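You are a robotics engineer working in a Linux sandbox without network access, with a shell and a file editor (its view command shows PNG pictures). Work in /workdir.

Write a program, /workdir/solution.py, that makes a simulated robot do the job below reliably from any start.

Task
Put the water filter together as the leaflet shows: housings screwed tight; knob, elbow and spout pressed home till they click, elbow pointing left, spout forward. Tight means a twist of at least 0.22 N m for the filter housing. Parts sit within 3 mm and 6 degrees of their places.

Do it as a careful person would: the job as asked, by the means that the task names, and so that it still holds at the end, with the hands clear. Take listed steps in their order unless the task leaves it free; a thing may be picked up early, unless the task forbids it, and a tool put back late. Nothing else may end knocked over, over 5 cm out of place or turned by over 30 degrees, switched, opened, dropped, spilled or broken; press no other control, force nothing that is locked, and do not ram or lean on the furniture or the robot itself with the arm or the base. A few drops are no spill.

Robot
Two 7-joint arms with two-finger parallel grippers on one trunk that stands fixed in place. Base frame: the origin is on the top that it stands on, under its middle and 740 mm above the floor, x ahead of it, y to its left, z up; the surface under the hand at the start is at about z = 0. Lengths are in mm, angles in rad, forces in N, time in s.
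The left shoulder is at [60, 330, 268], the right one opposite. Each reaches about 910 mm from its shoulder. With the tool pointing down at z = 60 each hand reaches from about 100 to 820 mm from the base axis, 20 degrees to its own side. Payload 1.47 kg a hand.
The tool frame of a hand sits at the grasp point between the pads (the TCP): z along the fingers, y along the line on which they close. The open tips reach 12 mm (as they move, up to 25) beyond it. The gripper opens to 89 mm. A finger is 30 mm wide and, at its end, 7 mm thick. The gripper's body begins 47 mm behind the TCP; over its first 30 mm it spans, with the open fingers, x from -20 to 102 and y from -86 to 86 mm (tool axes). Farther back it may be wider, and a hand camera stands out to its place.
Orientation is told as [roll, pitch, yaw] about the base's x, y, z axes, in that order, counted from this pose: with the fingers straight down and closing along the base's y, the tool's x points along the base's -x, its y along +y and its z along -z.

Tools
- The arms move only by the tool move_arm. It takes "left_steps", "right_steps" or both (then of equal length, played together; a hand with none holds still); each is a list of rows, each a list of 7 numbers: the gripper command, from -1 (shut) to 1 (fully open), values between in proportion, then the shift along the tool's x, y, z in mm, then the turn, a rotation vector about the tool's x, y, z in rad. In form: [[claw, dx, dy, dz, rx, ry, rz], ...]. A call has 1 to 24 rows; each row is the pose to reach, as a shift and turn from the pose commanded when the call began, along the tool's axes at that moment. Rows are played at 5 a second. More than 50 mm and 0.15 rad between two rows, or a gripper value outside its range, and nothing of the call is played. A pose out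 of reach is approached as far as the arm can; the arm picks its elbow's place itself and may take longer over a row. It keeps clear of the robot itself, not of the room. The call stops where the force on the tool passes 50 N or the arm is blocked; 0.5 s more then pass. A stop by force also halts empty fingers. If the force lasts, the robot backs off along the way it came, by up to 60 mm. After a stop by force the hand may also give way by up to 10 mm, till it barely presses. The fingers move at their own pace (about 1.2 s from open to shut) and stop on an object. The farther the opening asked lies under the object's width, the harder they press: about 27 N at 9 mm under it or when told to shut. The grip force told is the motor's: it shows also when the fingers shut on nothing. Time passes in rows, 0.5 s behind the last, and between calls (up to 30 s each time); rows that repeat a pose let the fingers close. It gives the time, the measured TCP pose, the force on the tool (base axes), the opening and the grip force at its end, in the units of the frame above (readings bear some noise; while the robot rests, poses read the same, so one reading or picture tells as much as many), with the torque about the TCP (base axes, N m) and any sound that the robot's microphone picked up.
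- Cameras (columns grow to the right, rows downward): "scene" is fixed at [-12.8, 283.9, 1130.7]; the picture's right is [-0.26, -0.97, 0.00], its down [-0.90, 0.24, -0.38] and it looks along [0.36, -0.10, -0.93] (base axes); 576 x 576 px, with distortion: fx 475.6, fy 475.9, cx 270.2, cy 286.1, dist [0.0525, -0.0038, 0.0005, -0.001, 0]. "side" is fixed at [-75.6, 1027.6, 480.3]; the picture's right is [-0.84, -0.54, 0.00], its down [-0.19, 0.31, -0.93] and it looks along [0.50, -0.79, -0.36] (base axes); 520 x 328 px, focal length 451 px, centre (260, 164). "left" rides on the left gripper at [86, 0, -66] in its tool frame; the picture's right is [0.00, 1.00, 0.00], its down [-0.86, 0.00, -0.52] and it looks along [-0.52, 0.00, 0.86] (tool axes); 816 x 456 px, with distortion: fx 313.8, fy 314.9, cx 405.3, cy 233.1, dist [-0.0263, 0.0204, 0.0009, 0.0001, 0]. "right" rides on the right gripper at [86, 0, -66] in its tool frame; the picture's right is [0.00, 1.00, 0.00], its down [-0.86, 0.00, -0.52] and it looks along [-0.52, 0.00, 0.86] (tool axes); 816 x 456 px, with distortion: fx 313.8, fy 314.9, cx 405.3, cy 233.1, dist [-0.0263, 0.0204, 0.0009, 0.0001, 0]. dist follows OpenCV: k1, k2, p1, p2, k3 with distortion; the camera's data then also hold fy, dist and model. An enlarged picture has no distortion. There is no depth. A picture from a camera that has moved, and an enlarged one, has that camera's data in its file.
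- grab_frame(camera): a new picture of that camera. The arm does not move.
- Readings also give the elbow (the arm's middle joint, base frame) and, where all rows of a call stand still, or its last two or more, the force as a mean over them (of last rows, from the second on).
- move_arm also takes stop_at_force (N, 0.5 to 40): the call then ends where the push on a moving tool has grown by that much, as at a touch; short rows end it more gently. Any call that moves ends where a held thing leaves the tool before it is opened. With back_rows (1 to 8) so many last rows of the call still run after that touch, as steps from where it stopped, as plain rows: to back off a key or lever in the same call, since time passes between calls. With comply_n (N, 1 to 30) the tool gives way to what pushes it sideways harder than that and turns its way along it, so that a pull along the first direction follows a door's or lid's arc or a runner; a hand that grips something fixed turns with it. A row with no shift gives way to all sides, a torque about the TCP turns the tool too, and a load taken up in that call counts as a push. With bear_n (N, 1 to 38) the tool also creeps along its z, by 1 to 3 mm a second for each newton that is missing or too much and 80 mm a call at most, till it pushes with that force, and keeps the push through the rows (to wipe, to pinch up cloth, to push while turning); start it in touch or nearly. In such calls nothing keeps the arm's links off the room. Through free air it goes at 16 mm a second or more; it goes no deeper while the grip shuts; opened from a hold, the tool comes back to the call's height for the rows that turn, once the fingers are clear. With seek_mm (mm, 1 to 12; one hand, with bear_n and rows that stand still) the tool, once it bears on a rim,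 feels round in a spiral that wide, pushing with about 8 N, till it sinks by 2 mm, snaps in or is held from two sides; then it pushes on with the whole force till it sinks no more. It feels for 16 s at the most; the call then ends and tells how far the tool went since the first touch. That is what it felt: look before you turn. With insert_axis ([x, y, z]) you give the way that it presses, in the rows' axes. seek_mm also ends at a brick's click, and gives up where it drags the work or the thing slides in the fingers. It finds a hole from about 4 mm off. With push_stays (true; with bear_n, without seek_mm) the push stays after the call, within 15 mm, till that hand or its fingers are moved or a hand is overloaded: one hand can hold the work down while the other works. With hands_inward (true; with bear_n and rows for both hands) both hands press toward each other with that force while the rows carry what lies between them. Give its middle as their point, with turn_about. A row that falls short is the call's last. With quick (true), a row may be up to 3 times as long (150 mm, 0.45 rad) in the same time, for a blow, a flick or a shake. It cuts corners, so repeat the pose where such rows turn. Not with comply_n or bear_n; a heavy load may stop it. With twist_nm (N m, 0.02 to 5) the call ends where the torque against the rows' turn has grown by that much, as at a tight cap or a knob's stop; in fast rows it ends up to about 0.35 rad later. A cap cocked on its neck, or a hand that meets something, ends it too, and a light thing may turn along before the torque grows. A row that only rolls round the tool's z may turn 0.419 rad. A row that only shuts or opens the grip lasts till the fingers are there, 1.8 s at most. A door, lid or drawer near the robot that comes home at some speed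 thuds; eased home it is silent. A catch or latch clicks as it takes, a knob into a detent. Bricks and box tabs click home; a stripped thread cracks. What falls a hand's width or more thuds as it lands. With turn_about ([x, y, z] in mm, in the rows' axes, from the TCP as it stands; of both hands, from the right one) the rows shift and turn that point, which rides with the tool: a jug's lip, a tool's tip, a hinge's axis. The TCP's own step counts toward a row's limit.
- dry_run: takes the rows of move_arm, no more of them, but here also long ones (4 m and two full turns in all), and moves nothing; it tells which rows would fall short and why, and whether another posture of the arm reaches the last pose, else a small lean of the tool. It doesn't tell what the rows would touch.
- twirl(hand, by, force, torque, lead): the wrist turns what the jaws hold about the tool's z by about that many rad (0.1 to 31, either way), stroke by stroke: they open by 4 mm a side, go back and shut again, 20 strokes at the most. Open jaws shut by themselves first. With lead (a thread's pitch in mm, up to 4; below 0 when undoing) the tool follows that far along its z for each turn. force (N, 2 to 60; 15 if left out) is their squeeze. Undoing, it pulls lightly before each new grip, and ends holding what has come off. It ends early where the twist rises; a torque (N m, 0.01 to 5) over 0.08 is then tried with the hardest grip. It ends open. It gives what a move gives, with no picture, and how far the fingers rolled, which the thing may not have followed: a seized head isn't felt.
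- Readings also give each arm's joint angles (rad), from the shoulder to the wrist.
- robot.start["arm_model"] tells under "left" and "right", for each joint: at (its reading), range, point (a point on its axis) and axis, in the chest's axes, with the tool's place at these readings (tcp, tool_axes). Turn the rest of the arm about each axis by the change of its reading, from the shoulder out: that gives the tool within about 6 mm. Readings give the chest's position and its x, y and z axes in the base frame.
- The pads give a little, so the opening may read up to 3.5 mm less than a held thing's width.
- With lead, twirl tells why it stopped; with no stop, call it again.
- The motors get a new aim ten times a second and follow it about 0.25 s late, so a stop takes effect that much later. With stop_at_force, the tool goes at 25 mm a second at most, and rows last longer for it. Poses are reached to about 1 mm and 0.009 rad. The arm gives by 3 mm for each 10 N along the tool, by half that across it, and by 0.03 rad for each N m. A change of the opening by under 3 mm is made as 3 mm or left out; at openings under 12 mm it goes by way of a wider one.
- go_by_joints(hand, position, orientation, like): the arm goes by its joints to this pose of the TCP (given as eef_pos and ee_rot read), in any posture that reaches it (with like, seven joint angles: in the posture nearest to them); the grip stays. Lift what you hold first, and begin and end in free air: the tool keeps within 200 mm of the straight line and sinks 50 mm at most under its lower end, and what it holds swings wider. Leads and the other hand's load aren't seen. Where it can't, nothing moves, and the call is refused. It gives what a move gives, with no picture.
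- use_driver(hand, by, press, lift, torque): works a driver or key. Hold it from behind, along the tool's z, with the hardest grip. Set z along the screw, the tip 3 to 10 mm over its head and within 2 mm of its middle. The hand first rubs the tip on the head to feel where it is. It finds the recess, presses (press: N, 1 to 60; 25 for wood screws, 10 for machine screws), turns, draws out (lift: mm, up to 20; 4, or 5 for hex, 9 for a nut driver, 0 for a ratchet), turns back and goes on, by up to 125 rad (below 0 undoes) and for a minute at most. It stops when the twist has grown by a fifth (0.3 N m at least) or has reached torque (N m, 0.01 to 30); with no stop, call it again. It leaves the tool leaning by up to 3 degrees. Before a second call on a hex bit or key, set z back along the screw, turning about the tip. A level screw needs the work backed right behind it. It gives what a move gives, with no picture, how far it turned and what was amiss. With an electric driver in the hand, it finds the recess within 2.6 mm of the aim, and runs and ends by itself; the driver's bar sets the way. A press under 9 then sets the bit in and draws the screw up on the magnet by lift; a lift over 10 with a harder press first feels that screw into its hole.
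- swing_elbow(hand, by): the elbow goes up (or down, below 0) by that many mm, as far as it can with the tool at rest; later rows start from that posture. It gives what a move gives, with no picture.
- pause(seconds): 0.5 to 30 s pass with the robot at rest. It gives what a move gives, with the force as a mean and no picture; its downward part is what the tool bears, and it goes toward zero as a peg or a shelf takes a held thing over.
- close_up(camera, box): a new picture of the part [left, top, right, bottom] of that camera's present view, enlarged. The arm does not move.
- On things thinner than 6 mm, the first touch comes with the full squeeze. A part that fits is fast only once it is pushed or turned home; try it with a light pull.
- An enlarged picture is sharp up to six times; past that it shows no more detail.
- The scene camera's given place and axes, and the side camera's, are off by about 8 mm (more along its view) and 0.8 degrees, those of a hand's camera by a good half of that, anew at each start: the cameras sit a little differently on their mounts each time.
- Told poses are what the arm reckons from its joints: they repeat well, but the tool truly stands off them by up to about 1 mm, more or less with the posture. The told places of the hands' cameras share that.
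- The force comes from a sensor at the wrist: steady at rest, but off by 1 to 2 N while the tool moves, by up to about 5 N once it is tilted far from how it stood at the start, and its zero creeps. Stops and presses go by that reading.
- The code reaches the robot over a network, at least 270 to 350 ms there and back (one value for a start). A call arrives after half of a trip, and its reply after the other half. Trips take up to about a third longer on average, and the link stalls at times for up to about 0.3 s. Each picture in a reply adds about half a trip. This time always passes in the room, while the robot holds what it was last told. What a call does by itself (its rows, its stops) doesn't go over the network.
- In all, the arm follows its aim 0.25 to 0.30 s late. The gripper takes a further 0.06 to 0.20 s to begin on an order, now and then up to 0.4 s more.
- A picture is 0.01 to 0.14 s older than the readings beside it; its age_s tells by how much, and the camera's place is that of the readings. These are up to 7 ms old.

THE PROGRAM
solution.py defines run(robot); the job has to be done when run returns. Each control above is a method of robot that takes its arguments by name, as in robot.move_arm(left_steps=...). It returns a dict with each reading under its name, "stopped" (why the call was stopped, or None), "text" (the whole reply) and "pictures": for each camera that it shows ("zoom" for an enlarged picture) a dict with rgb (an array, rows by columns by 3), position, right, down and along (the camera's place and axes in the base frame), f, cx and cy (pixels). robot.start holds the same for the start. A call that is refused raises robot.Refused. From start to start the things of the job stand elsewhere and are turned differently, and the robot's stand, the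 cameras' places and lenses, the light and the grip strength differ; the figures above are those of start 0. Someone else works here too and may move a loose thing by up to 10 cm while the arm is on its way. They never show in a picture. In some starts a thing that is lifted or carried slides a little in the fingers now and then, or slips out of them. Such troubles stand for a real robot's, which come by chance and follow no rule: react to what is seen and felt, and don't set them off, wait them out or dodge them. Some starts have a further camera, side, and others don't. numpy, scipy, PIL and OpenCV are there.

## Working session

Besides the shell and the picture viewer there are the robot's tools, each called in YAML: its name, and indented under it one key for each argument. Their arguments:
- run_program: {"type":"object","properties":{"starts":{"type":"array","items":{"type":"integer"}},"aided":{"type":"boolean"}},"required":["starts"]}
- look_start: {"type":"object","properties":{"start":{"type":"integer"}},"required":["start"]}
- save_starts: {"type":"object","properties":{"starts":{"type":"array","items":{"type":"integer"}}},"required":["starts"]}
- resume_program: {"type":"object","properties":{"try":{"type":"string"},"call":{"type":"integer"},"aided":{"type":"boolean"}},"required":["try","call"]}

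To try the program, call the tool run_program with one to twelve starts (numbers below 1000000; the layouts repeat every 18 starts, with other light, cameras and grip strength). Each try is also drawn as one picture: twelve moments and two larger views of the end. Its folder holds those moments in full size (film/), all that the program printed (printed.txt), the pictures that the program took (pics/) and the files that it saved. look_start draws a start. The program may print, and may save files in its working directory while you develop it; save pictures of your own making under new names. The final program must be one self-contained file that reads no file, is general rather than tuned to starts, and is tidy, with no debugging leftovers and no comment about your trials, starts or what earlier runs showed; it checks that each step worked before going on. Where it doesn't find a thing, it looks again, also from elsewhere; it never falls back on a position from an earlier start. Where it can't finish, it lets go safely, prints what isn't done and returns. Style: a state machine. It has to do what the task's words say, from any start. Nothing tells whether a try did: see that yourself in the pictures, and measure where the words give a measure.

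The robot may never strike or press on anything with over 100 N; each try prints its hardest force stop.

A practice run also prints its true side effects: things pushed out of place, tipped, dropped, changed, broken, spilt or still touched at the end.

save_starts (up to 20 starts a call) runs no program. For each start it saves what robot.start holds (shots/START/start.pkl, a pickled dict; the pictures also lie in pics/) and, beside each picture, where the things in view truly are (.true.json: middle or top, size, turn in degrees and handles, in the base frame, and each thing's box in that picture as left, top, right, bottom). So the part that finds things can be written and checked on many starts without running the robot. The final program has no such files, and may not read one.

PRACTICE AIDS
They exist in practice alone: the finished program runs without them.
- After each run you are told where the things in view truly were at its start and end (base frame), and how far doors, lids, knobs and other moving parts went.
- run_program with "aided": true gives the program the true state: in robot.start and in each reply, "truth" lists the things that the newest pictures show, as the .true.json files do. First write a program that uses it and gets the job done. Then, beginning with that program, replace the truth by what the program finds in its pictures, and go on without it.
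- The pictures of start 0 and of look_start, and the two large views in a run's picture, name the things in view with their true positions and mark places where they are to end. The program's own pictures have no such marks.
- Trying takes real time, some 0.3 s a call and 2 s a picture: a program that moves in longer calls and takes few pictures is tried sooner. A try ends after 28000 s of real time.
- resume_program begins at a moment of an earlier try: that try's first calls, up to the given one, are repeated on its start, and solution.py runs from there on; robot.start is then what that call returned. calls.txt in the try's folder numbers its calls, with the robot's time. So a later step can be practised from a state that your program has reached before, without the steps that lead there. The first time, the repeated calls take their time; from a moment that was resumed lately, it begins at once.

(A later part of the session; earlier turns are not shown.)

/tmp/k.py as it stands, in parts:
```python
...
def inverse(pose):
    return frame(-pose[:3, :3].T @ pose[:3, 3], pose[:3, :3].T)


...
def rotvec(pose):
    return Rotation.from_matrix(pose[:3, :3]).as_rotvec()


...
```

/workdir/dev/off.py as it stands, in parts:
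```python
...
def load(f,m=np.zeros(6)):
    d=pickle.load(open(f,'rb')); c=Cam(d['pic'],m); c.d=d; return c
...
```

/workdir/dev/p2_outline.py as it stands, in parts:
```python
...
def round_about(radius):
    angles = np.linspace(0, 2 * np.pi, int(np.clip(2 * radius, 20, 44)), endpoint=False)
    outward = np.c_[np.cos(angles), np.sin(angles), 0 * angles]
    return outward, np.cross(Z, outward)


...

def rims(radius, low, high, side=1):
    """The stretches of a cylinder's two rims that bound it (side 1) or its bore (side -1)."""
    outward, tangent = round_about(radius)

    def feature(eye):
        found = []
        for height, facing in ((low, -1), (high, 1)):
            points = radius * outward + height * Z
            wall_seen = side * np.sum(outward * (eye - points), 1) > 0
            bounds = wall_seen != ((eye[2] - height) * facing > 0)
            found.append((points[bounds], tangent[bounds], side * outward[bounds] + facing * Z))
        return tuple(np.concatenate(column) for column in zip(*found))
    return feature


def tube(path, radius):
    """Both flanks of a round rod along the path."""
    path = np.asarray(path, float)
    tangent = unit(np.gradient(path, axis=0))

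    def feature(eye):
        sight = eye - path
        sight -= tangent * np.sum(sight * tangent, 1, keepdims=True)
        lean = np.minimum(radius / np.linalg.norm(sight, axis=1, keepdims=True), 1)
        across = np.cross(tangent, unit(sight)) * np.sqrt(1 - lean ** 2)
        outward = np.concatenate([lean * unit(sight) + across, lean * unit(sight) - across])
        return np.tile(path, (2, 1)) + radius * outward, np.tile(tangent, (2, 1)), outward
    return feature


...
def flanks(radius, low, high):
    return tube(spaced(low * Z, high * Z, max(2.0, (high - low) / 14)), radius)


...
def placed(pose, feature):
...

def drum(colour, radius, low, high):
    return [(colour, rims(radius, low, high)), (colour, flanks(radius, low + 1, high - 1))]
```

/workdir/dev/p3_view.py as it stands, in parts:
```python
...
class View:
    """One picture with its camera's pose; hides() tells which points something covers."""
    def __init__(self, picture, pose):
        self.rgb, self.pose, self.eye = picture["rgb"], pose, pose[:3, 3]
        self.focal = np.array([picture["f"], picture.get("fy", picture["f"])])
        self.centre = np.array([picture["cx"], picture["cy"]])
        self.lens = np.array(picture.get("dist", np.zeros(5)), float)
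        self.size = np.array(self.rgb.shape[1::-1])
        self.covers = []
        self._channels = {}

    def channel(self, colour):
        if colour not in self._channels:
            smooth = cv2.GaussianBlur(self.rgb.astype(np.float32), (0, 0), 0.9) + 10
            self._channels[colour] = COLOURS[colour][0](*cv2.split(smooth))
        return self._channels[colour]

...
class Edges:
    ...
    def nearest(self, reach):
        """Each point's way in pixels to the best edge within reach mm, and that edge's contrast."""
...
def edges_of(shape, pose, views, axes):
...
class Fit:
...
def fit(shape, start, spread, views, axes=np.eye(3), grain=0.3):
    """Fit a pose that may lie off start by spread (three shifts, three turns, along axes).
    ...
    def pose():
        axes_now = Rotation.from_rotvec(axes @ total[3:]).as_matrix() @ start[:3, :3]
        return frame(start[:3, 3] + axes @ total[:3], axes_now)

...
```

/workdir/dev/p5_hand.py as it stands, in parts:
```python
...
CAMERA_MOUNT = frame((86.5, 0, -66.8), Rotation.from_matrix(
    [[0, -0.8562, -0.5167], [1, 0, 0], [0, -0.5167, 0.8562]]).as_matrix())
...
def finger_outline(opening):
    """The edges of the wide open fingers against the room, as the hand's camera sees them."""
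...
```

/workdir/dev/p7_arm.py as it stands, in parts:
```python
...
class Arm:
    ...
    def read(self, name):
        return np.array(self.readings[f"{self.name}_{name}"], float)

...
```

run_program:
  starts: [2,3,5,7,8,9,10,11,13,15,16,17]

```text
start 2: the program ran to its end; ended at 64 s after 47 calls; force stops 0; side effects: none; picture: runs/016_start2/film.png
truly, at the start (base frame, mm): water filter base middle [455.0, -240.0, 31.0], turned -174.0 degrees; rubber seal middle [248.0, 102.0, 15.0], turned -2.0 degrees; sediment cartridge middle [445.0, -13.0, 47.0], turned -2.0 degrees; rubber seal middle [348.0, 99.0, 15.0], turned -2.0 degrees; carbon cartridge middle [216.0, -7.0, 47.0], turned -132.0 degrees; rubber seal middle [448.0, 96.0, 15.0], turned -2.0 degrees; mineral cartridge middle [345.0, -10.0, 47.0], turned -2.0 degrees; filter housing middle [103.0, -624.0, 28.0], turned 84.0 degrees; filter housing middle [358.0, -479.0, 57.0], turned 5.0 degrees; filter housing middle [458.0, -469.0, 57.0], turned 5.0 degrees; filter spout middle [469.0, -595.0, 88.0], turned 5.0 degrees; inlet elbow middle [368.0, -582.0, 28.0], turned 95.0 degrees; flow knob middle [239.0, -546.0, 13.0], turned 94.0 degrees; checked napkin middle [130.0, -919.0, 17.0], its own corners [[77.0, -916.0, 25.0], [139.0, -1007.0, 3.0], [106.0, -961.0, 32.0], [70.0, -808.0, 3.0]], 19% lying open; cartridge tray middle [347.0, 45.0, 6.0], turned -92.0 degrees; housing tray middle [363.0, -534.0, 10.0], turned -85.0 degrees
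truly, at the end (base frame, mm): water filter base middle [455.0, -240.0, 31.0], turned -174.0 degrees; rubber seal middle [248.0, 102.0, 15.0], turned -2.0 degrees; sediment cartridge middle [445.0, -13.0, 47.0], turned -2.0 degrees; rubber seal middle [348.0, 99.0, 15.0], turned -2.0 degrees; carbon cartridge middle [216.0, -7.0, 47.0], turned -132.0 degrees; rubber seal middle [448.0, 96.0, 15.0], turned -2.0 degrees; mineral cartridge middle [345.0, -10.0, 47.0], turned -2.0 degrees; filter housing middle [103.0, -624.0, 28.0], turned 84.0 degrees; filter housing middle [358.0, -479.0, 57.0], turned 5.0 degrees; filter housing middle [458.0, -469.0, 57.0], turned 5.0 degrees; filter spout middle [469.0, -595.0, 88.0], turned 5.0 degrees; inlet elbow middle [368.0, -582.0, 28.0], turned 95.0 degrees; flow knob middle [239.0, -546.0, 13.0], turned 94.0 degrees; housing tray middle [363.0, -534.0, 10.0], turned -85.0 degrees

start 3: the program ran to its end; ended at 65 s after 49 calls; force stops 0; side effects: none; picture: runs/016_start3/film.png
truly, at the start (base frame, mm): water filter base middle [523.0, -37.0, 31.0], turned 32.0 degrees; rubber seal middle [255.0, 360.0, 15.0], turned -4.0 degrees; sediment cartridge middle [447.0, 238.0, 47.0], turned -4.0 degrees; rubber seal middle [355.0, 354.0, 15.0], turned -4.0 degrees; carbon cartridge middle [170.0, 119.0, 43.0], turned -38.0 degrees; rubber seal middle [454.0, 347.0, 15.0], turned -4.0 degrees; mineral cartridge middle [347.0, 244.0, 47.0], turned -4.0 degrees; filter housing middle [245.0, -346.0, 32.0], turned -79.0 degrees; filter housing middle [331.0, -323.0, 57.0], turned 20.0 degrees; filter housing middle [425.0, -289.0, 57.0], turned 20.0 degrees; filter spout middle [468.0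, -407.0, 88.0], turned 20.0 degrees; inlet elbow middle [366.0, -420.0, 28.0], turned 110.0 degrees; flow knob middle [276.0, -417.0, 13.0], turned 126.0 degrees; cartridge tray middle [351.0, 299.0, 6.0], turned -94.0 degrees; water filter leaflet middle [637.0, 345.0, 133.0], turned -90.0 degrees; housing tray middle [350.0, -375.0, 10.0], turned -70.0 degrees
truly, at the end (base frame, mm): water filter base middle [523.0, -37.0, 31.0], turned 32.0 degrees; rubber seal middle [255.0, 360.0, 15.0], turned -4.0 degrees; sediment cartridge middle [447.0, 238.0, 47.0], turned -4.0 degrees; rubber seal middle [355.0, 354.0, 15.0], turned -4.0 degrees; carbon cartridge middle [170.0, 119.0, 43.0], turned -38.0 degrees; rubber seal middle [454.0, 347.0, 15.0], turned -4.0 degrees; mineral cartridge middle [347.0, 244.0, 47.0], turned -4.0 degrees; filter housing middle [245.0, -346.0, 32.0], turned -79.0 degrees; filter housing middle [331.0, -323.0, 57.0], turned 20.0 degrees; filter housing middle [425.0, -289.0, 57.0], turned 20.0 degrees; filter spout middle [468.0, -407.0, 88.0], turned 20.0 degrees; inlet elbow middle [366.0, -420.0, 28.0], turned 110.0 degrees; flow knob middle [276.0, -417.0, 13.0], turned 126.0 degrees; checked napkin middle [130.0, -719.0, 17.0], its own corners [[77.0, -716.0, 25.0], [139.0, -807.0, 3.0], [106.0, -761.0, 32.0], [70.0, -608.0, 3.0]], 19% lying open

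start 5: the program ran to its end; ended at 60 s after 48 calls; force stops 0; side effects: none; picture: runs/016_start5/film.png
truly, at the start (base frame, mm): water filter base middle [486.0, -234.0, 31.0], turned -24.0 degrees; rubber seal middle [262.0, 97.0, 15.0], turned -3.0 degrees; sediment cartridge middle [457.0, -23.0, 47.0], turned -3.0 degrees; rubber seal middle [362.0, 92.0, 15.0], turned -3.0 degrees; carbon cartridge middle [300.0, -7.0, 47.0], turned -92.0 degrees; rubber seal middle [462.0, 87.0, 15.0], turned -3.0 degrees; mineral cartridge middle [357.0, -18.0, 47.0], turned -3.0 degrees; filter housing middle [95.0, -482.0, 28.0], turned -112.0 degrees; filter housing middle [340.0, -525.0, 57.0], turned 0.0 degrees; filter housing middle [440.0, -525.0, 57.0], turned 0.0 degrees; filter spout middle [440.0, -651.0, 88.0], turned 0.0 degrees; inlet elbow middle [340.0, -628.0, 28.0], turned 90.0 degrees; flow knob middle [242.0, -539.0, 13.0], turned -141.0 degrees; water filter leaflet middle [640.0, 145.0, 133.0], turned -90.0 degrees; cartridge tray middle [359.0, 37.0, 6.0], turned -93.0 degrees; checked napkin middle [130.0, -919.0, 17.0], its own corners [[77.0, -916.0, 25.0], [139.0, -1007.0, 3.0], [106.0, -961.0, 32.0], [70.0, -808.0, 3.0]], 19% lying open
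truly, at the end (base frame, mm): water filter base middle [486.0, -234.0, 31.0], turned -24.0 degrees; rubber seal middle [262.0, 97.0, 15.0], turned -3.0 degrees; sediment cartridge middle [457.0, -23.0, 47.0], turned -3.0 degrees; rubber seal middle [362.0, 92.0, 15.0], turned -3.0 degrees; carbon cartridge middle [300.0, -7.0, 47.0], turned -92.0 degrees; rubber seal middle [462.0, 87.0, 15.0], turned -3.0 degrees; mineral cartridge middle [357.0, -18.0, 47.0], turned -3.0 degrees; filter housing middle [95.0, -482.0, 28.0], turned -112.0 degrees; filter housing middle [340.0, -525.0, 57.0], turned 0.0 degrees; filter housing middle [440.0, -525.0, 57.0], turned 0.0 degrees; filter spout middle [440.0, -651.0, 88.0], turned 0.0 degrees; inlet elbow middle [340.0, -628.0, 28.0], turned 90.0 degrees; flow knob middle [242.0, -539.0, 13.0], turned -141.0 degrees; housing tray middle [340.0, -580.0, 10.0], turned -90.0 degrees

start 7: the program ran to its end; ended at 65 s after 49 calls; force stops 0; side effects: none; picture: runs/016_start7/film.png
truly, at the start (base frame, mm): water filter base middle [538.0, 7.0, 31.0], turned 22.0 degrees; rubber seal middle [268.0, 423.0, 15.0], turned 0.0 degrees; sediment cartridge middle [468.0, 314.0, 47.0], turned 0.0 degrees; rubber seal middle [368.0, 423.0, 15.0], turned 0.0 degrees; carbon cartridge middle [296.0, 341.0, 47.0], turned -34.0 degrees; rubber seal middle [468.0, 424.0, 15.0], turned 0.0 degrees; mineral cartridge middle [368.0, 314.0, 47.0], turned 0.0 degrees; filter housing middle [271.0, -342.0, 32.0], turned -9.0 degrees; filter housing middle [358.0, -242.0, 57.0], turned 3.0 degrees; filter housing middle [458.0, -237.0, 57.0], turned 3.0 degrees; filter spout middle [464.0, -363.0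, 88.0], turned 3.0 degrees; inlet elbow middle [363.0, -346.0, 28.0], turned 93.0 degrees; flow knob middle [66.0, -214.0, 9.0], turned 145.0 degrees; cartridge tray middle [368.0, 369.0, 6.0], turned -90.0 degrees; housing tray middle [361.0, -297.0, 10.0], turned -87.0 degrees; water filter leaflet middle [642.0, 421.0, 133.0], turned -90.0 degrees
truly, at the end (base frame, mm): water filter base middle [538.0, 7.0, 31.0], turned 22.0 degrees; rubber seal middle [268.0, 423.0, 15.0], turned 0.0 degrees; sediment cartridge middle [468.0, 314.0, 47.0], turned 0.0 degrees; rubber seal middle [368.0, 423.0, 15.0], turned 0.0 degrees; carbon cartridge middle [296.0, 341.0, 47.0], turned -34.0 degrees; rubber seal middle [468.0, 424.0, 15.0], turned 0.0 degrees; mineral cartridge middle [368.0, 314.0, 47.0], turned 0.0 degrees; filter housing middle [271.0, -342.0, 32.0], turned -9.0 degrees; filter housing middle [358.0, -242.0, 57.0], turned 3.0 degrees; filter housing middle [458.0, -237.0, 57.0], turned 3.0 degrees; filter spout middle [464.0, -363.0, 88.0], turned 3.0 degrees; inlet elbow middle [363.0, -346.0, 28.0], turned 93.0 degrees; flow knob middle [66.0, -214.0, 9.0], turned 145.0 degrees; checked napkin middle [130.0, -619.0, 17.0], its own corners [[77.0, -616.0, 25.0], [139.0, -707.0, 3.0], [106.0, -661.0, 32.0], [70.0, -508.0, 3.0]], 19% lying open

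start 8: the program ran to its end; ended at 70 s after 49 calls; force stops 0; side effects: none; picture: runs/016_start8/film.png
truly, at the start (base frame, mm): water filter base middle [497.0, -94.0, 31.0], turned 159.0 degrees; rubber seal middle [238.0, 329.0, 15.0], turned 8.0 degrees; sediment cartridge middle [452.0, 250.0, 47.0], turned 8.0 degrees; rubber seal middle [337.0, 344.0, 15.0], turned 8.0 degrees; carbon cartridge middle [244.0, 259.0, 47.0], turned 36.0 degrees; rubber seal middle [436.0, 358.0, 15.0], turned 8.0 degrees; mineral cartridge middle [353.0, 235.0, 47.0], turned 8.0 degrees; filter housing middle [243.0, -288.0, 57.0], turned -70.0 degrees; filter housing middle [354.0, -346.0, 57.0], turned -13.0 degrees; filter housing middle [452.0, -368.0, 57.0], turned -13.0 degrees; filter spout middle [424.0, -491.0, 88.0], turned -13.0 degrees; inlet elbow middle [332.0, -447.0, 28.0], turned 77.0 degrees; flow knob middle [200.0, -395.0, 13.0], turned -107.0 degrees; cartridge tray middle [345.0, 290.0, 6.0], turned -82.0 degrees; water filter leaflet middle [643.0, 334.0, 133.0], turned -90.0 degrees; housing tray middle [342.0, -400.0, 10.0], turned -103.0 degrees
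truly, at the end (base frame, mm): water filter base middle [497.0, -94.0, 31.0], turned 159.0 degrees; rubber seal middle [238.0, 329.0, 15.0], turned 8.0 degrees; sediment cartridge middle [452.0, 250.0, 47.0], turned 8.0 degrees; rubber seal middle [337.0, 344.0, 15.0], turned 8.0 degrees; carbon cartridge middle [244.0, 259.0, 47.0], turned 36.0 degrees; rubber seal middle [436.0, 358.0, 15.0], turned 8.0 degrees; mineral cartridge middle [353.0, 235.0, 47.0], turned 8.0 degrees; filter housing middle [243.0, -288.0, 57.0], turned -70.0 degrees; filter housing middle [354.0, -346.0, 57.0], turned -13.0 degrees; filter housing middle [452.0, -368.0, 57.0], turned -13.0 degrees; filter spout middle [424.0, -491.0, 88.0], turned -13.0 degrees; inlet elbow middle [332.0, -447.0, 28.0], turned 77.0 degrees; flow knob middle [200.0, -395.0, 13.0], turned -107.0 degrees; checked napkin middle [130.0, -719.0, 17.0], its own corners [[77.0, -716.0, 25.0], [139.0, -807.0, 3.0], [106.0, -761.0, 32.0], [70.0, -608.0, 3.0]], 19% lying open; housing tray middle [342.0, -400.0, 10.0], turned -103.0 degrees

start 9: the program ran to its end; ended at 64 s after 48 calls; force stops 0; side effects: none; picture: runs/016_start9/film.png
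truly, at the start (base frame, mm): water filter base middle [501.0, -9.0, 31.0], turned -161.0 degrees; rubber seal middle [250.0, 452.0, 15.0], turned -8.0 degrees; sediment cartridge middle [433.0, 316.0, 47.0], turned -8.0 degrees; rubber seal middle [349.0, 438.0, 15.0], turned -8.0 degrees; carbon cartridge middle [275.0, 337.0, 47.0], turned -13.0 degrees; rubber seal middle [448.0, 425.0, 15.0], turned -8.0 degrees; mineral cartridge middle [334.0, 330.0, 47.0], turned -8.0 degrees; filter housing middle [221.0, -226.0, 57.0], turned 3.0 degrees; filter housing middle [321.0, -222.0, 57.0], turned 3.0 degrees; filter housing middle [421.0, -217.0, 57.0], turned 3.0 degrees; filter spout middle [427.0, -343.0, 88.0], turned 3.0 degrees; inlet elbow middle [326.0, -325.0, 28.0], turned 93.0 degrees; flow knob middle [280.0, -325.0, 13.0], turned -7.0 degrees; cartridge tray middle [341.0, 384.0, 6.0], turned -98.0 degrees; water filter leaflet middle [640.0, 445.0, 133.0], turned -90.0 degrees; housing tray middle [324.0, -277.0, 10.0], turned -87.0 degrees
truly, at the end (base frame, mm): water filter base middle [501.0, -9.0, 31.0], turned -161.0 degrees; rubber seal middle [250.0, 452.0, 15.0], turned -8.0 degrees; sediment cartridge middle [433.0, 316.0, 47.0], turned -8.0 degrees; rubber seal middle [349.0, 438.0, 15.0], turned -8.0 degrees; carbon cartridge middle [275.0, 337.0, 47.0], turned -13.0 degrees; rubber seal middle [448.0, 425.0, 15.0], turned -8.0 degrees; mineral cartridge middle [334.0, 330.0, 47.0], turned -8.0 degrees; filter housing middle [221.0, -226.0, 57.0], turned 3.0 degrees; filter housing middle [321.0, -222.0, 57.0], turned 3.0 degrees; filter housing middle [421.0, -217.0, 57.0], turned 3.0 degrees; filter spout middle [427.0,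 -343.0, 88.0], turned 3.0 degrees; inlet elbow middle [326.0, -325.0, 28.0], turned 93.0 degrees; flow knob middle [280.0, -325.0, 13.0], turned -7.0 degrees; checked napkin middle [130.0, -619.0, 17.0], its own corners [[77.0, -616.0, 25.0], [139.0, -707.0, 3.0], [106.0, -661.0, 32.0], [70.0, -508.0, 3.0]], 19% lying open; cartridge tray middle [341.0, 384.0, 6.0], turned -98.0 degrees

start 10: the program ran to its end; ended at 60 s after 47 calls; force stops 0; side effects: none; picture: runs/016_start10/film.png
truly, at the start (base frame, mm): water filter base middle [338.0, -270.0, 31.0], turned 38.0 degrees; rubber seal middle [163.0, 107.0, 15.0], turned -5.0 degrees; sediment cartridge middle [352.0, -20.0, 47.0], turned -5.0 degrees; rubber seal middle [262.0, 98.0, 15.0], turned -5.0 degrees; carbon cartridge middle [174.0, 24.0, 47.0], turned 14.0 degrees; rubber seal middle [362.0, 89.0, 15.0], turned -5.0 degrees; mineral cartridge middle [252.0, -11.0, 47.0], turned -5.0 degrees; filter housing middle [165.0, -510.0, 32.0], turned -107.0 degrees; filter housing middle [254.0, -527.0, 57.0], turned -4.0 degrees; filter housing middle [354.0, -533.0, 57.0], turned -4.0 degrees; filter spout middle [345.0, -659.0, 88.0], turned -4.0 degrees; inlet elbow middle [247.0, -630.0, 28.0], turned 86.0 degrees; flow knob middle [50.0, -615.0, 9.0], turned 60.0 degrees; cartridge tray middle [257.0, 44.0, 6.0], turned -95.0 degrees; water filter leaflet middle [543.0, 159.0, 133.0], turned -90.0 degrees; checked napkin middle [30.0, -919.0, 17.0], its own corners [[-23.0, -916.0, 25.0], [39.0, -1007.0, 3.0], [6.0, -961.0, 32.0], [-30.0, -808.0, 3.0]], 19% lying open
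truly, at the end (base frame, mm): water filter base middle [338.0, -270.0, 31.0], turned 38.0 degrees; rubber seal middle [163.0, 107.0, 15.0], turned -5.0 degrees; sediment cartridge middle [352.0, -20.0, 47.0], turned -5.0 degrees; rubber seal middle [262.0, 98.0, 15.0], turned -5.0 degrees; carbon cartridge middle [174.0, 24.0, 47.0], turned 14.0 degrees; rubber seal middle [362.0, 89.0, 15.0], turned -5.0 degrees; mineral cartridge middle [252.0, -11.0, 47.0], turned -5.0 degrees; filter housing middle [165.0, -510.0, 32.0], turned -107.0 degrees; filter housing middle [254.0, -527.0, 57.0], turned -4.0 degrees; filter housing middle [354.0, -533.0, 57.0], turned -4.0 degrees; filter spout middle [345.0, -659.0, 88.0], turned -4.0 degrees; inlet elbow middle [247.0, -630.0, 28.0], turned 86.0 degrees; flow knob middle [50.0, -615.0, 9.0], turned 60.0 degrees; housing tray middle [250.0, -582.0, 10.0], turned -94.0 degrees

start 11: the program ran to its end; ended at 66 s after 48 calls; force stops 0; side effects: none; picture: runs/016_start11/film.png
truly, at the start (base frame, mm): water filter base middle [438.0, -257.0, 31.0], turned -24.0 degrees; rubber seal middle [155.0, 99.0, 15.0], turned 1.0 degrees; sediment cartridge middle [356.0, -9.0, 47.0], turned 1.0 degrees; rubber seal middle [255.0, 100.0, 15.0], turned 1.0 degrees; carbon cartridge middle [129.0, 32.0, 47.0], turned -106.0 degrees; rubber seal middle [355.0, 101.0, 15.0], turned 1.0 degrees; mineral cartridge middle [256.0, -10.0, 47.0], turned 1.0 degrees; filter housing middle [170.0, -582.0, 32.0], turned -28.0 degrees; filter housing middle [237.0, -508.0, 57.0], turned 8.0 degrees; filter housing middle [336.0, -494.0, 57.0], turned 8.0 degrees; filter spout middle [354.0, -619.0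, 88.0], turned 8.0 degrees; inlet elbow middle [252.0, -611.0, 28.0], turned 98.0 degrees; flow knob middle [198.0, -619.0, 13.0], turned -74.0 degrees; water filter leaflet middle [540.0, 145.0, 133.0], turned -90.0 degrees; cartridge tray middle [256.0, 45.0, 6.0], turned -89.0 degrees; checked napkin middle [30.0, -919.0, 17.0], its own corners [[-23.0, -916.0, 25.0], [39.0, -1007.0, 3.0], [6.0, -961.0, 32.0], [-30.0, -808.0, 3.0]], 19% lying open
truly, at the end (base frame, mm): water filter base middle [438.0, -257.0, 31.0], turned -24.0 degrees; rubber seal middle [155.0, 99.0, 15.0], turned 1.0 degrees; sediment cartridge middle [356.0, -9.0, 47.0], turned 1.0 degrees; rubber seal middle [255.0, 100.0, 15.0], turned 1.0 degrees; carbon cartridge middle [129.0, 32.0, 47.0], turned -106.0 degrees; rubber seal middle [355.0, 101.0, 15.0], turned 1.0 degrees; mineral cartridge middle [256.0, -10.0, 47.0], turned 1.0 degrees; filter housing middle [170.0, -582.0, 32.0], turned -28.0 degrees; filter housing middle [237.0, -508.0, 57.0], turned 8.0 degrees; filter housing middle [336.0, -494.0, 57.0], turned 8.0 degrees; filter spout middle [354.0, -619.0, 88.0], turned 8.0 degrees; inlet elbow middle [252.0, -611.0, 28.0], turned 98.0 degrees; flow knob middle [198.0, -619.0, 13.0], turned -74.0 degrees; housing tray middle [245.0, -563.0, 10.0], turned -82.0 degrees

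start 13: the program ran to its end; ended at 64 s after 48 calls; force stops 0; side effects: none; picture: runs/016_start13/film.png
truly, at the start (base frame, mm): water filter base middle [528.0, -262.0, 31.0], turned -164.0 degrees; rubber seal middle [259.0, 113.0, 15.0], turned -6.0 degrees; sediment cartridge middle [447.0, -16.0, 47.0], turned -6.0 degrees; rubber seal middle [359.0, 103.0, 15.0], turned -6.0 degrees; carbon cartridge middle [163.0, -25.0, 43.0], turned -6.0 degrees; rubber seal middle [458.0, 93.0, 15.0], turned -6.0 degrees; mineral cartridge middle [348.0, -6.0, 47.0], turned -6.0 degrees; filter housing middle [97.0, -551.0, 28.0], turned -89.0 degrees; filter housing middle [357.0, -498.0, 57.0], turned 3.0 degrees; filter housing middle [457.0, -492.0, 57.0], turned 3.0 degrees; filter spout middle [463.0, -618.0, 88.0], turned 3.0 degrees; inlet elbow middle [363.0, -601.0, 28.0], turned 93.0 degrees; flow knob middle [237.0, -595.0, 13.0], turned 70.0 degrees; housing tray middle [360.0, -552.0, 10.0], turned -87.0 degrees; cartridge tray middle [353.0, 48.0, 6.0], turned -96.0 degrees; water filter leaflet middle [640.0, 145.0, 133.0], turned -90.0 degrees
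truly, at the end (base frame, mm): water filter base middle [528.0, -262.0, 31.0], turned -164.0 degrees; rubber seal middle [259.0, 113.0, 15.0], turned -6.0 degrees; sediment cartridge middle [447.0, -16.0, 47.0], turned -6.0 degrees; rubber seal middle [359.0, 103.0, 15.0], turned -6.0 degrees; carbon cartridge middle [163.0, -25.0, 43.0], turned -6.0 degrees; rubber seal middle [458.0, 93.0, 15.0], turned -6.0 degrees; mineral cartridge middle [348.0, -6.0, 47.0], turned -6.0 degrees; filter housing middle [97.0, -551.0, 28.0], turned -89.0 degrees; filter housing middle [357.0, -498.0, 57.0], turned 3.0 degrees; filter housing middle [457.0, -492.0, 57.0], turned 3.0 degrees; filter spout middle [463.0, -618.0, 88.0], turned 3.0 degrees; inlet elbow middle [363.0, -601.0, 28.0], turned 93.0 degrees; flow knob middle [237.0, -595.0, 13.0], turned 70.0 degrees; housing tray middle [360.0, -552.0, 10.0], turned -87.0 degrees

start 15: the program ran to its end; ended at 64 s after 48 calls; force stops 0; side effects: none; picture: runs/016_start15/film.png
truly, at the start (base frame, mm): water filter base middle [517.0, -303.0, 31.0], turned -163.0 degrees; rubber seal middle [250.0, 102.0, 15.0], turned -5.0 degrees; sediment cartridge middle [440.0, -23.0, 47.0], turned -5.0 degrees; rubber seal middle [350.0, 94.0, 15.0], turned -5.0 degrees; carbon cartridge middle [243.0, -50.0, 47.0], turned 55.0 degrees; rubber seal middle [449.0, 86.0, 15.0], turned -5.0 degrees; mineral cartridge middle [341.0, -15.0, 47.0], turned -5.0 degrees; filter housing middle [261.0, -612.0, 32.0], turned -29.0 degrees; filter housing middle [354.0, -501.0, 57.0], turned -2.0 degrees; filter housing middle [454.0, -505.0, 57.0], turned -2.0 degrees; filter spout middle [450.0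, -631.0, 88.0], turned -2.0 degrees; inlet elbow middle [351.0, -605.0, 28.0], turned 88.0 degrees; flow knob middle [101.0, -609.0, 9.0], turned -12.0 degrees; cartridge tray middle [345.0, 39.0, 6.0], turned -95.0 degrees; water filter leaflet middle [640.0, 145.0, 133.0], turned -90.0 degrees; checked napkin middle [130.0, -919.0, 17.0], its own corners [[77.0, -916.0, 25.0], [139.0, -1007.0, 3.0], [106.0, -961.0, 32.0], [70.0, -808.0, 3.0]], 19% lying open
truly, at the end (base frame, mm): water filter base middle [517.0, -303.0, 31.0], turned -163.0 degrees; rubber seal middle [250.0, 102.0, 15.0], turned -5.0 degrees; sediment cartridge middle [440.0, -23.0, 47.0], turned -5.0 degrees; rubber seal middle [350.0, 94.0, 15.0], turned -5.0 degrees; carbon cartridge middle [243.0, -50.0, 47.0], turned 55.0 degrees; rubber seal middle [449.0, 86.0, 15.0], turned -5.0 degrees; mineral cartridge middle [341.0, -15.0, 47.0], turned -5.0 degrees; filter housing middle [261.0, -612.0, 32.0], turned -29.0 degrees; filter housing middle [354.0, -501.0, 57.0], turned -2.0 degrees; filter housing middle [454.0, -505.0, 57.0], turned -2.0 degrees; filter spout middle [450.0, -631.0, 88.0], turned -2.0 degrees; inlet elbow middle [351.0, -605.0, 28.0], turned 88.0 degrees; flow knob middle [101.0, -609.0, 9.0], turned -12.0 degrees; housing tray middle [352.0, -556.0, 10.0], turned -92.0 degrees

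start 16: the program ran to its end; ended at 65 s after 48 calls; force stops 0; side effects: none; picture: runs/016_start16/film.png
truly, at the start (base frame, mm): water filter base middle [475.0, -44.0, 31.0], turned -173.0 degrees; rubber seal middle [242.0, 410.0, 15.0], turned 4.0 degrees; sediment cartridge middle [449.0, 315.0, 47.0], turned 4.0 degrees; rubber seal middle [342.0, 417.0, 15.0], turned 4.0 degrees; carbon cartridge middle [292.0, 352.0, 47.0], turned 100.0 degrees; rubber seal middle [441.0, 424.0, 15.0], turned 4.0 degrees; mineral cartridge middle [350.0, 308.0, 47.0], turned 4.0 degrees; filter housing middle [276.0, -257.0, 32.0], turned -10.0 degrees; filter housing middle [340.0, -225.0, 57.0], turned 0.0 degrees; filter housing middle [440.0, -225.0, 57.0], turned 0.0 degrees; filter spout middle [440.0, -351.0, 88.0], turned 0.0 degrees; inlet elbow middle [340.0, -328.0, 28.0], turned 90.0 degrees; flow knob middle [152.0, -256.0, 9.0], turned 34.0 degrees; housing tray middle [340.0, -280.0, 10.0], turned -90.0 degrees; cartridge tray middle [346.0, 362.0, 6.0], turned -86.0 degrees
truly, at the end (base frame, mm): water filter base middle [475.0, -44.0, 31.0], turned -173.0 degrees; rubber seal middle [242.0, 410.0, 15.0], turned 4.0 degrees; sediment cartridge middle [449.0, 315.0, 47.0], turned 4.0 degrees; rubber seal middle [342.0, 417.0, 15.0], turned 4.0 degrees; carbon cartridge middle [292.0, 352.0, 47.0], turned 100.0 degrees; rubber seal middle [441.0, 424.0, 15.0], turned 4.0 degrees; mineral cartridge middle [350.0, 308.0, 47.0], turned 4.0 degrees; filter housing middle [276.0, -257.0, 32.0], turned -10.0 degrees; filter housing middle [340.0, -225.0, 57.0], turned 0.0 degrees; filter housing middle [440.0, -225.0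, 57.0], turned 0.0 degrees; filter spout middle [440.0, -351.0, 88.0], turned 0.0 degrees; inlet elbow middle [340.0, -328.0, 28.0], turned 90.0 degrees; flow knob middle [152.0, -256.0, 9.0], turned 34.0 degrees; checked napkin middle [130.0, -619.0, 17.0], its own corners [[77.0, -616.0, 25.0], [139.0, -707.0, 3.0], [106.0, -661.0, 32.0], [70.0, -508.0, 3.0]], 19% lying open

start 17: the program ran to its end; ended at 66 s after 49 calls; force stops 0; side effects: none; picture: runs/016_start17/film.png
truly, at the start (base frame, mm): water filter base middle [507.0, -19.0, 31.0], turned -165.0 degrees; rubber seal middle [241.0, 417.0, 15.0], turned 7.0 degrees; sediment cartridge middle [452.0, 332.0, 47.0], turned 7.0 degrees; rubber seal middle [340.0, 429.0, 15.0], turned 7.0 degrees; carbon cartridge middle [265.0, 286.0, 47.0], turned 19.0 degrees; rubber seal middle [439.0, 441.0, 15.0], turned 7.0 degrees; mineral cartridge middle [353.0, 320.0, 47.0], turned 7.0 degrees; filter housing middle [256.0, -223.0, 32.0], turned -102.0 degrees; filter housing middle [339.0, -229.0, 57.0], turned 2.0 degrees; filter housing middle [439.0, -227.0, 57.0], turned 2.0 degrees; filter spout middle [442.0, -353.0, 88.0], turned 1.0 degrees; inlet elbow middle [342.0, -333.0, 28.0], turned 92.0 degrees; flow knob middle [210.0, -286.0, 13.0], turned -166.0 degrees; cartridge tray middle [347.0, 374.0, 6.0], turned -83.0 degrees; housing tray middle [341.0, -284.0, 10.0], turned -88.0 degrees; water filter leaflet middle [642.0, 445.0, 133.0], turned -90.0 degrees
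truly, at the end (base frame, mm): water filter base middle [507.0, -19.0, 31.0], turned -165.0 degrees; rubber seal middle [241.0, 417.0, 15.0], turned 7.0 degrees; sediment cartridge middle [452.0, 332.0, 47.0], turned 7.0 degrees; rubber seal middle [340.0, 429.0, 15.0], turned 7.0 degrees; carbon cartridge middle [265.0, 286.0, 47.0], turned 19.0 degrees; rubber seal middle [439.0, 441.0, 15.0], turned 7.0 degrees; mineral cartridge middle [353.0, 320.0, 47.0], turned 7.0 degrees; filter housing middle [256.0, -223.0, 32.0], turned -102.0 degrees; filter housing middle [339.0, -229.0, 57.0], turned 2.0 degrees; filter housing middle [439.0, -227.0, 57.0], turned 2.0 degrees; filter spout middle [442.0, -353.0, 88.0], turned 1.0 degrees; inlet elbow middle [342.0, -333.0, 28.0], turned 92.0 degrees; flow knob middle [210.0, -286.0, 13.0], turned -166.0 degrees; checked napkin middle [130.0, -619.0, 17.0], its own corners [[77.0, -616.0, 25.0], [139.0, -707.0, 3.0], [106.0, -661.0, 32.0], [70.0, -508.0, 3.0]], 19% lying open; cartridge tray middle [347.0, 374.0, 6.0], turned -83.0 degrees
```

```bash
cd /workdir/dev; python3 - <<'EOF'
s=open('p2_outline.py').read()
old=s[s.index('def rims('):s.index('def tube(')]
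new='''def rims(radius, low, high, side=1, faces=(-1, 1)):
    """The stretches of a cylinder's two rims that bound it (side 1) or its bore (side -1).

    faces names the ends that are bare: -1 the lower one, 1 the upper one.
    """
    outward, tangent = round_about(radius)

    def feature(eye):
        found = []
        for height, facing in ((low, -1), (high, 1)):
            points = radius * outward + height * Z
            wall_seen = side * np.sum(outward * (eye - points), 1) > 0
            bounds = wall_seen != (facing in faces and (eye[2] - height) * facing > 0)
            found.append((points[bounds], tangent[bounds], side * outward[bounds] + facing * Z))
        return tuple(np.concatenate(column) for column in zip(*found))
    return feature


'''
s=s.replace(old,new)
s=s.replace('''def drum(colour, radius, low, high):
    return [(colour, rims(radius, low, high)), (colour, flanks(radius, low + 1, high - 1))]
''','''def drum(colour, radius, low, high, faces=(-1, 1)):
    return [(colour, rims(radius, low, high, faces=faces)), (colour, flanks(radius, low + 1, high - 1))]


def moved_shape(pose, shape):
    return [(colour, placed(pose, feature)) for colour, feature in shape]
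''')
open('p2_outline.py','w').write(s)
EOF
cat >> p5_hand.py <<'EOF'

def fit_mount(views, opening):
    """Where the camera really sits on the hand, from how it sees the open fingers."""
    for view in views:
        view.place(CAMERA_MOUNT)
    outline = moved_shape(inverse(CAMERA_MOUNT), finger_outline(opening))
    found = fit(outline, CAMERA_MOUNT, [10, 10, 10, 0.02, 0.02, 0.02], views, grain=0.08)
    return replace(found, pose=CAMERA_MOUNT @ inverse(found.pose) @ CAMERA_MOUNT)

EOF
python3 - <<'EOF'
s=open('p3_view.py').read()
s=s.replace('''        self.rgb, self.pose, self.eye = picture["rgb"], pose, pose[:3, 3]
''','''        self.rgb = picture["rgb"]
        self.place(pose)
''')
s=s.replace('''    def channel(self, colour):''','''    def place(self, pose):
        self.pose, self.eye = pose, pose[:3, 3]

    def channel(self, colour):''')
open('p3_view.py','w').write(s)
EOF
cat >> util.py <<'EOF'
RUNS={int(f.split('start')[1].split('/')[0]):f for f in sorted(glob.glob('/workdir/runs/01[56]_start*/survey.pkl'))}
def truth(s):
    th={}
    for f in sorted(glob.glob(f'/workdir/shots/{s%18}/pics/*.true.json')):
        for t in json.load(open(f))['things']:
            if 'size' in t: th[(t['name'],tuple(t['centre']))]=t
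    return list(th.values())
def mview(d,pose):
    v=View(dict(d),pose); v.d=d; return v
def residuals(shape,pose,views,reach=1.,names=None):
    for i,(c,f) in enumerate(shape):
        E=edges_of([(c,f)],pose,views,np.eye(3))
        if not E: print(i,c,'none'); continue
        o,k=(np.concatenate(x) for x in zip(*[(lambda r:(r[0]/e.scale,r[1]))(e.nearest(reach)) for e in E]))
        g=k>.5
        print(i,c,len(o),'found %.2f'%g.mean(),'off %.2f +- %.2f'%(np.median(o[g]),1.48*np.median(abs(o[g]-np.median(o[g])))) if g.any() else '')
EOF
cat > t4.py <<'EOF'
M={}
for s,f in sorted(RUNS.items()):
    S=pickle.load(open(f,'rb'))
    for h in ('left','right'):
        D=[d for d in S if d['hand']==h and d['zoom']]
        out=[]
        for sub in (D,D[:2],D[2:]):
            t=time.time(); r=fit_mount([mview(d,CAMERA_MOUNT) for d in sub],D[0]['opening']); e=inverse(CAMERA_MOUNT)@r.pose
            out.append(np.r_[e[:3,3],rotvec(e)*1e3])
            if sub is D: M[s,h]=r.pose; r0=r
        print(s,h[0],D[0]['opening'],out[0].round(1),'%.2f'%r0.support,'diff',(out[1]-out[2]).round(1))
E=np.array([np.r_[(inverse(CAMERA_MOUNT)@m)[:3,3],rotvec(inverse(CAMERA_MOUNT)@m)*1e3] for m in M.values()]); print(E.mean(0),E.std(0),r0.doubt*[1,1,1,1e3,1e3,1e3],time.time()-t)
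pickle.dump(M,open('mounts.pkl','wb'))
EOF
cat > k.sh <<'EOF'
#!/bin/bash
# run an offline test with all final pieces
cd /workdir/dev; t=$1; shift; cat p[0-9]*.py util.py $t > /tmp/k_$$.py; python3 /tmp/k_$$.py "$@"; rm /tmp/k_$$.py
EOF
chmod +x k.sh; ./k.sh t4.py
```

```text
0 l 88.7 [ 0.3 -4.2 -5.2 12.7 -3.5  2.4] 0.80 diff [-0.7 -0.1  0.  -1.3  4.9 -2. ]
0 r 88.7 [ 3.4 -0.6 -1.1 -8.4 -6.6  6.7] 0.95 diff [-0.   0.3 -0.1  3.6 -0.2 -1.8]
1 l 88.8 [ 1.   0.7 -8.2 -5.2 -4.4  7.3] 0.90 diff [ 0.6 -0.   0.  -0.5 -4.3  1.9]
1 r 88.8 [-0.6  3.7 -2.1 -2.9 -0.1  7.2] 0.98 diff [ 0.  -0.   0.   0.  -0.3  0.1]
2 l 88.9 [ 6.4  2.8 -1.5 10.5  2.2 -3.8] 0.90 diff [ 0.2  0.1 -0.1  1.6 -1.9  0.4]
2 r 88.9 [ -4.4 -10.  -10.5   8.   13.3  -2.6] 0.93 diff [-0.3  0.  -0.   0.6  1.5 -1.5]
3 l 88.8 [  3.7  -0.6 -10.4   2.5  -0.9  -0.8] 0.93 diff [ 0.2  0.  -0.   0.2 -1.1  0.2]
3 r 88.8 [-2.5  0.8 -0.2  3.3  3.2 -1.2] 0.95 diff [ 0.4 -0.  -0.  -0.1 -3.4 -0.1]
5 l 88.9 [-1.6  0.1 -2.4  3.1 -4.4 -2.2] 0.95 diff [ 0.3  0.  -0.   0.2 -2.5  0.9]
5 r 88.9 [-4.6  2.  -7.5 -1.3 -7.8 -5. ] 0.80 diff [-0.1 -0.1  0.1 -1.3  0.6 -1. ]
6 l 88.8 [-0.6 -2.2  2.5  0.5 -3.1  1.5] 0.90 diff [ 0.2 -0.1  0.  -1.3 -1.5  0.5]
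6 r 88.8 [-0.6  3.5  3.  -4.3 -5.3  2. ] 0.97 diff [ 0.2  0.1 -0.   1.4 -1.4  0.4]
7 l 88.7 [-1.8  0.6 -0.4  9.6  1.9 -0.4] 0.91 diff [-0.4 -0.   0.   0.2  2.8 -1.2]
7 r 88.7 [ 2.5  4.1 -1.4  3.9  4.  -0.2] 0.97 diff [-0.1 -0.  -0.  -0.  -0.2 -1.6]
8 l 88.8 [ 0.4  0.7 -4.8  8.2  3.1  3.7] 0.95 diff [-0.   0.1 -0.   0.3  0.1 -0. ]
8 r 88.8 [-1.6  4.6 -6.3 -5.2  6.1  0. ] 0.93 diff [ 0.4  0.  -0.   0.5 -3.3  0.5]
9 l 88.8 [-4.5  3.6  3.2  6.7 -6.5 -0.7] 0.97 diff [-0.4 -0.1  0.1 -1.3  3.6 -1.2]
9 r 88.8 [-0.8 -0.8 -5.9 -4.1 -0.1  2.2] 0.98 diff [ 0.4  0.   0.   0.2 -3.1  0.2]
10 l 89.0 [ 0.8  2.1  2.6  0.7 -0.8  5.7] 0.90 diff [ 0.2  0.   0.   0.1 -1.4  0.7]
10 r 89.0 [ 1.3  3.6  4.  -2.6  9.4 -1.1] 0.97 diff [ 0.1  0.  -0.   0.6 -0.4  0.3]
11 l 88.8 [ 0.4 -3.7 -9.9  4.5  1.3  2.5] 0.89 diff [ 0.5 -0.1  0.1 -1.2 -3.3  1.6]
11 r 88.8 [ 3.3  2.8  3.8  6.1 -3.7 -3.5] 0.97 diff [-0.   0.1 -0.   1.5  0.  -0.7]
13 l 88.8 [ 3.5  0.6  4.   7.4 -0.5  4.1] 0.87 diff [ 0.2  0.1 -0.   1.  -2.   0.2]
13 r 88.8 [-1.3  3.4  4.   7.2 -1.5 -8.7] 0.98 diff [ 0.1 -0.   0.1 -0.4 -1.1  0.5]
15 l 88.8 [ 1.9  1.9  7.2  2.6  4.4 -3.1] 0.86 diff [ 0.2  0.2 -0.1  2.2 -1.8  0.4]
15 r 88.8 [-0.2  1.  -0.8  3.9  3.3  7.9] 0.99 diff [ 0.1  0.1 -0.1  0.8 -0.8  0. ]
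16 l 88.7 [2.5 0.8 5.8 8.1 7.3 7. ] 0.90 diff [-0.1  0.   0.   0.1  0.4 -0.3]
16 r 88.7 [-3.3 -4.5 -3.9  2.4 -4.8 -0.9] 0.96 diff [ 0.3  0.  -0.   0.4 -2.9  0.3]
17 l 88.9 [ 3.2 -6.5 -6.1  3.2  1.4 -2. ] 0.93 diff [-0.  -0.   0.  -0.3  0.3  0.1]
17 r 88.9 [-0.4 -0.5 -1.7 -0.3  1.4 -1.7] 0.99 diff [ 0.3  0.   0.   0.6 -2.3  0.5]
[ 0.19  0.32 -1.67  2.69  0.27  0.74] [2.63 3.32 4.95 5.19 4.86 4.06] [0.12 0.28 0.19 1.28 2.08 1.75] 0.041464805603027344
```

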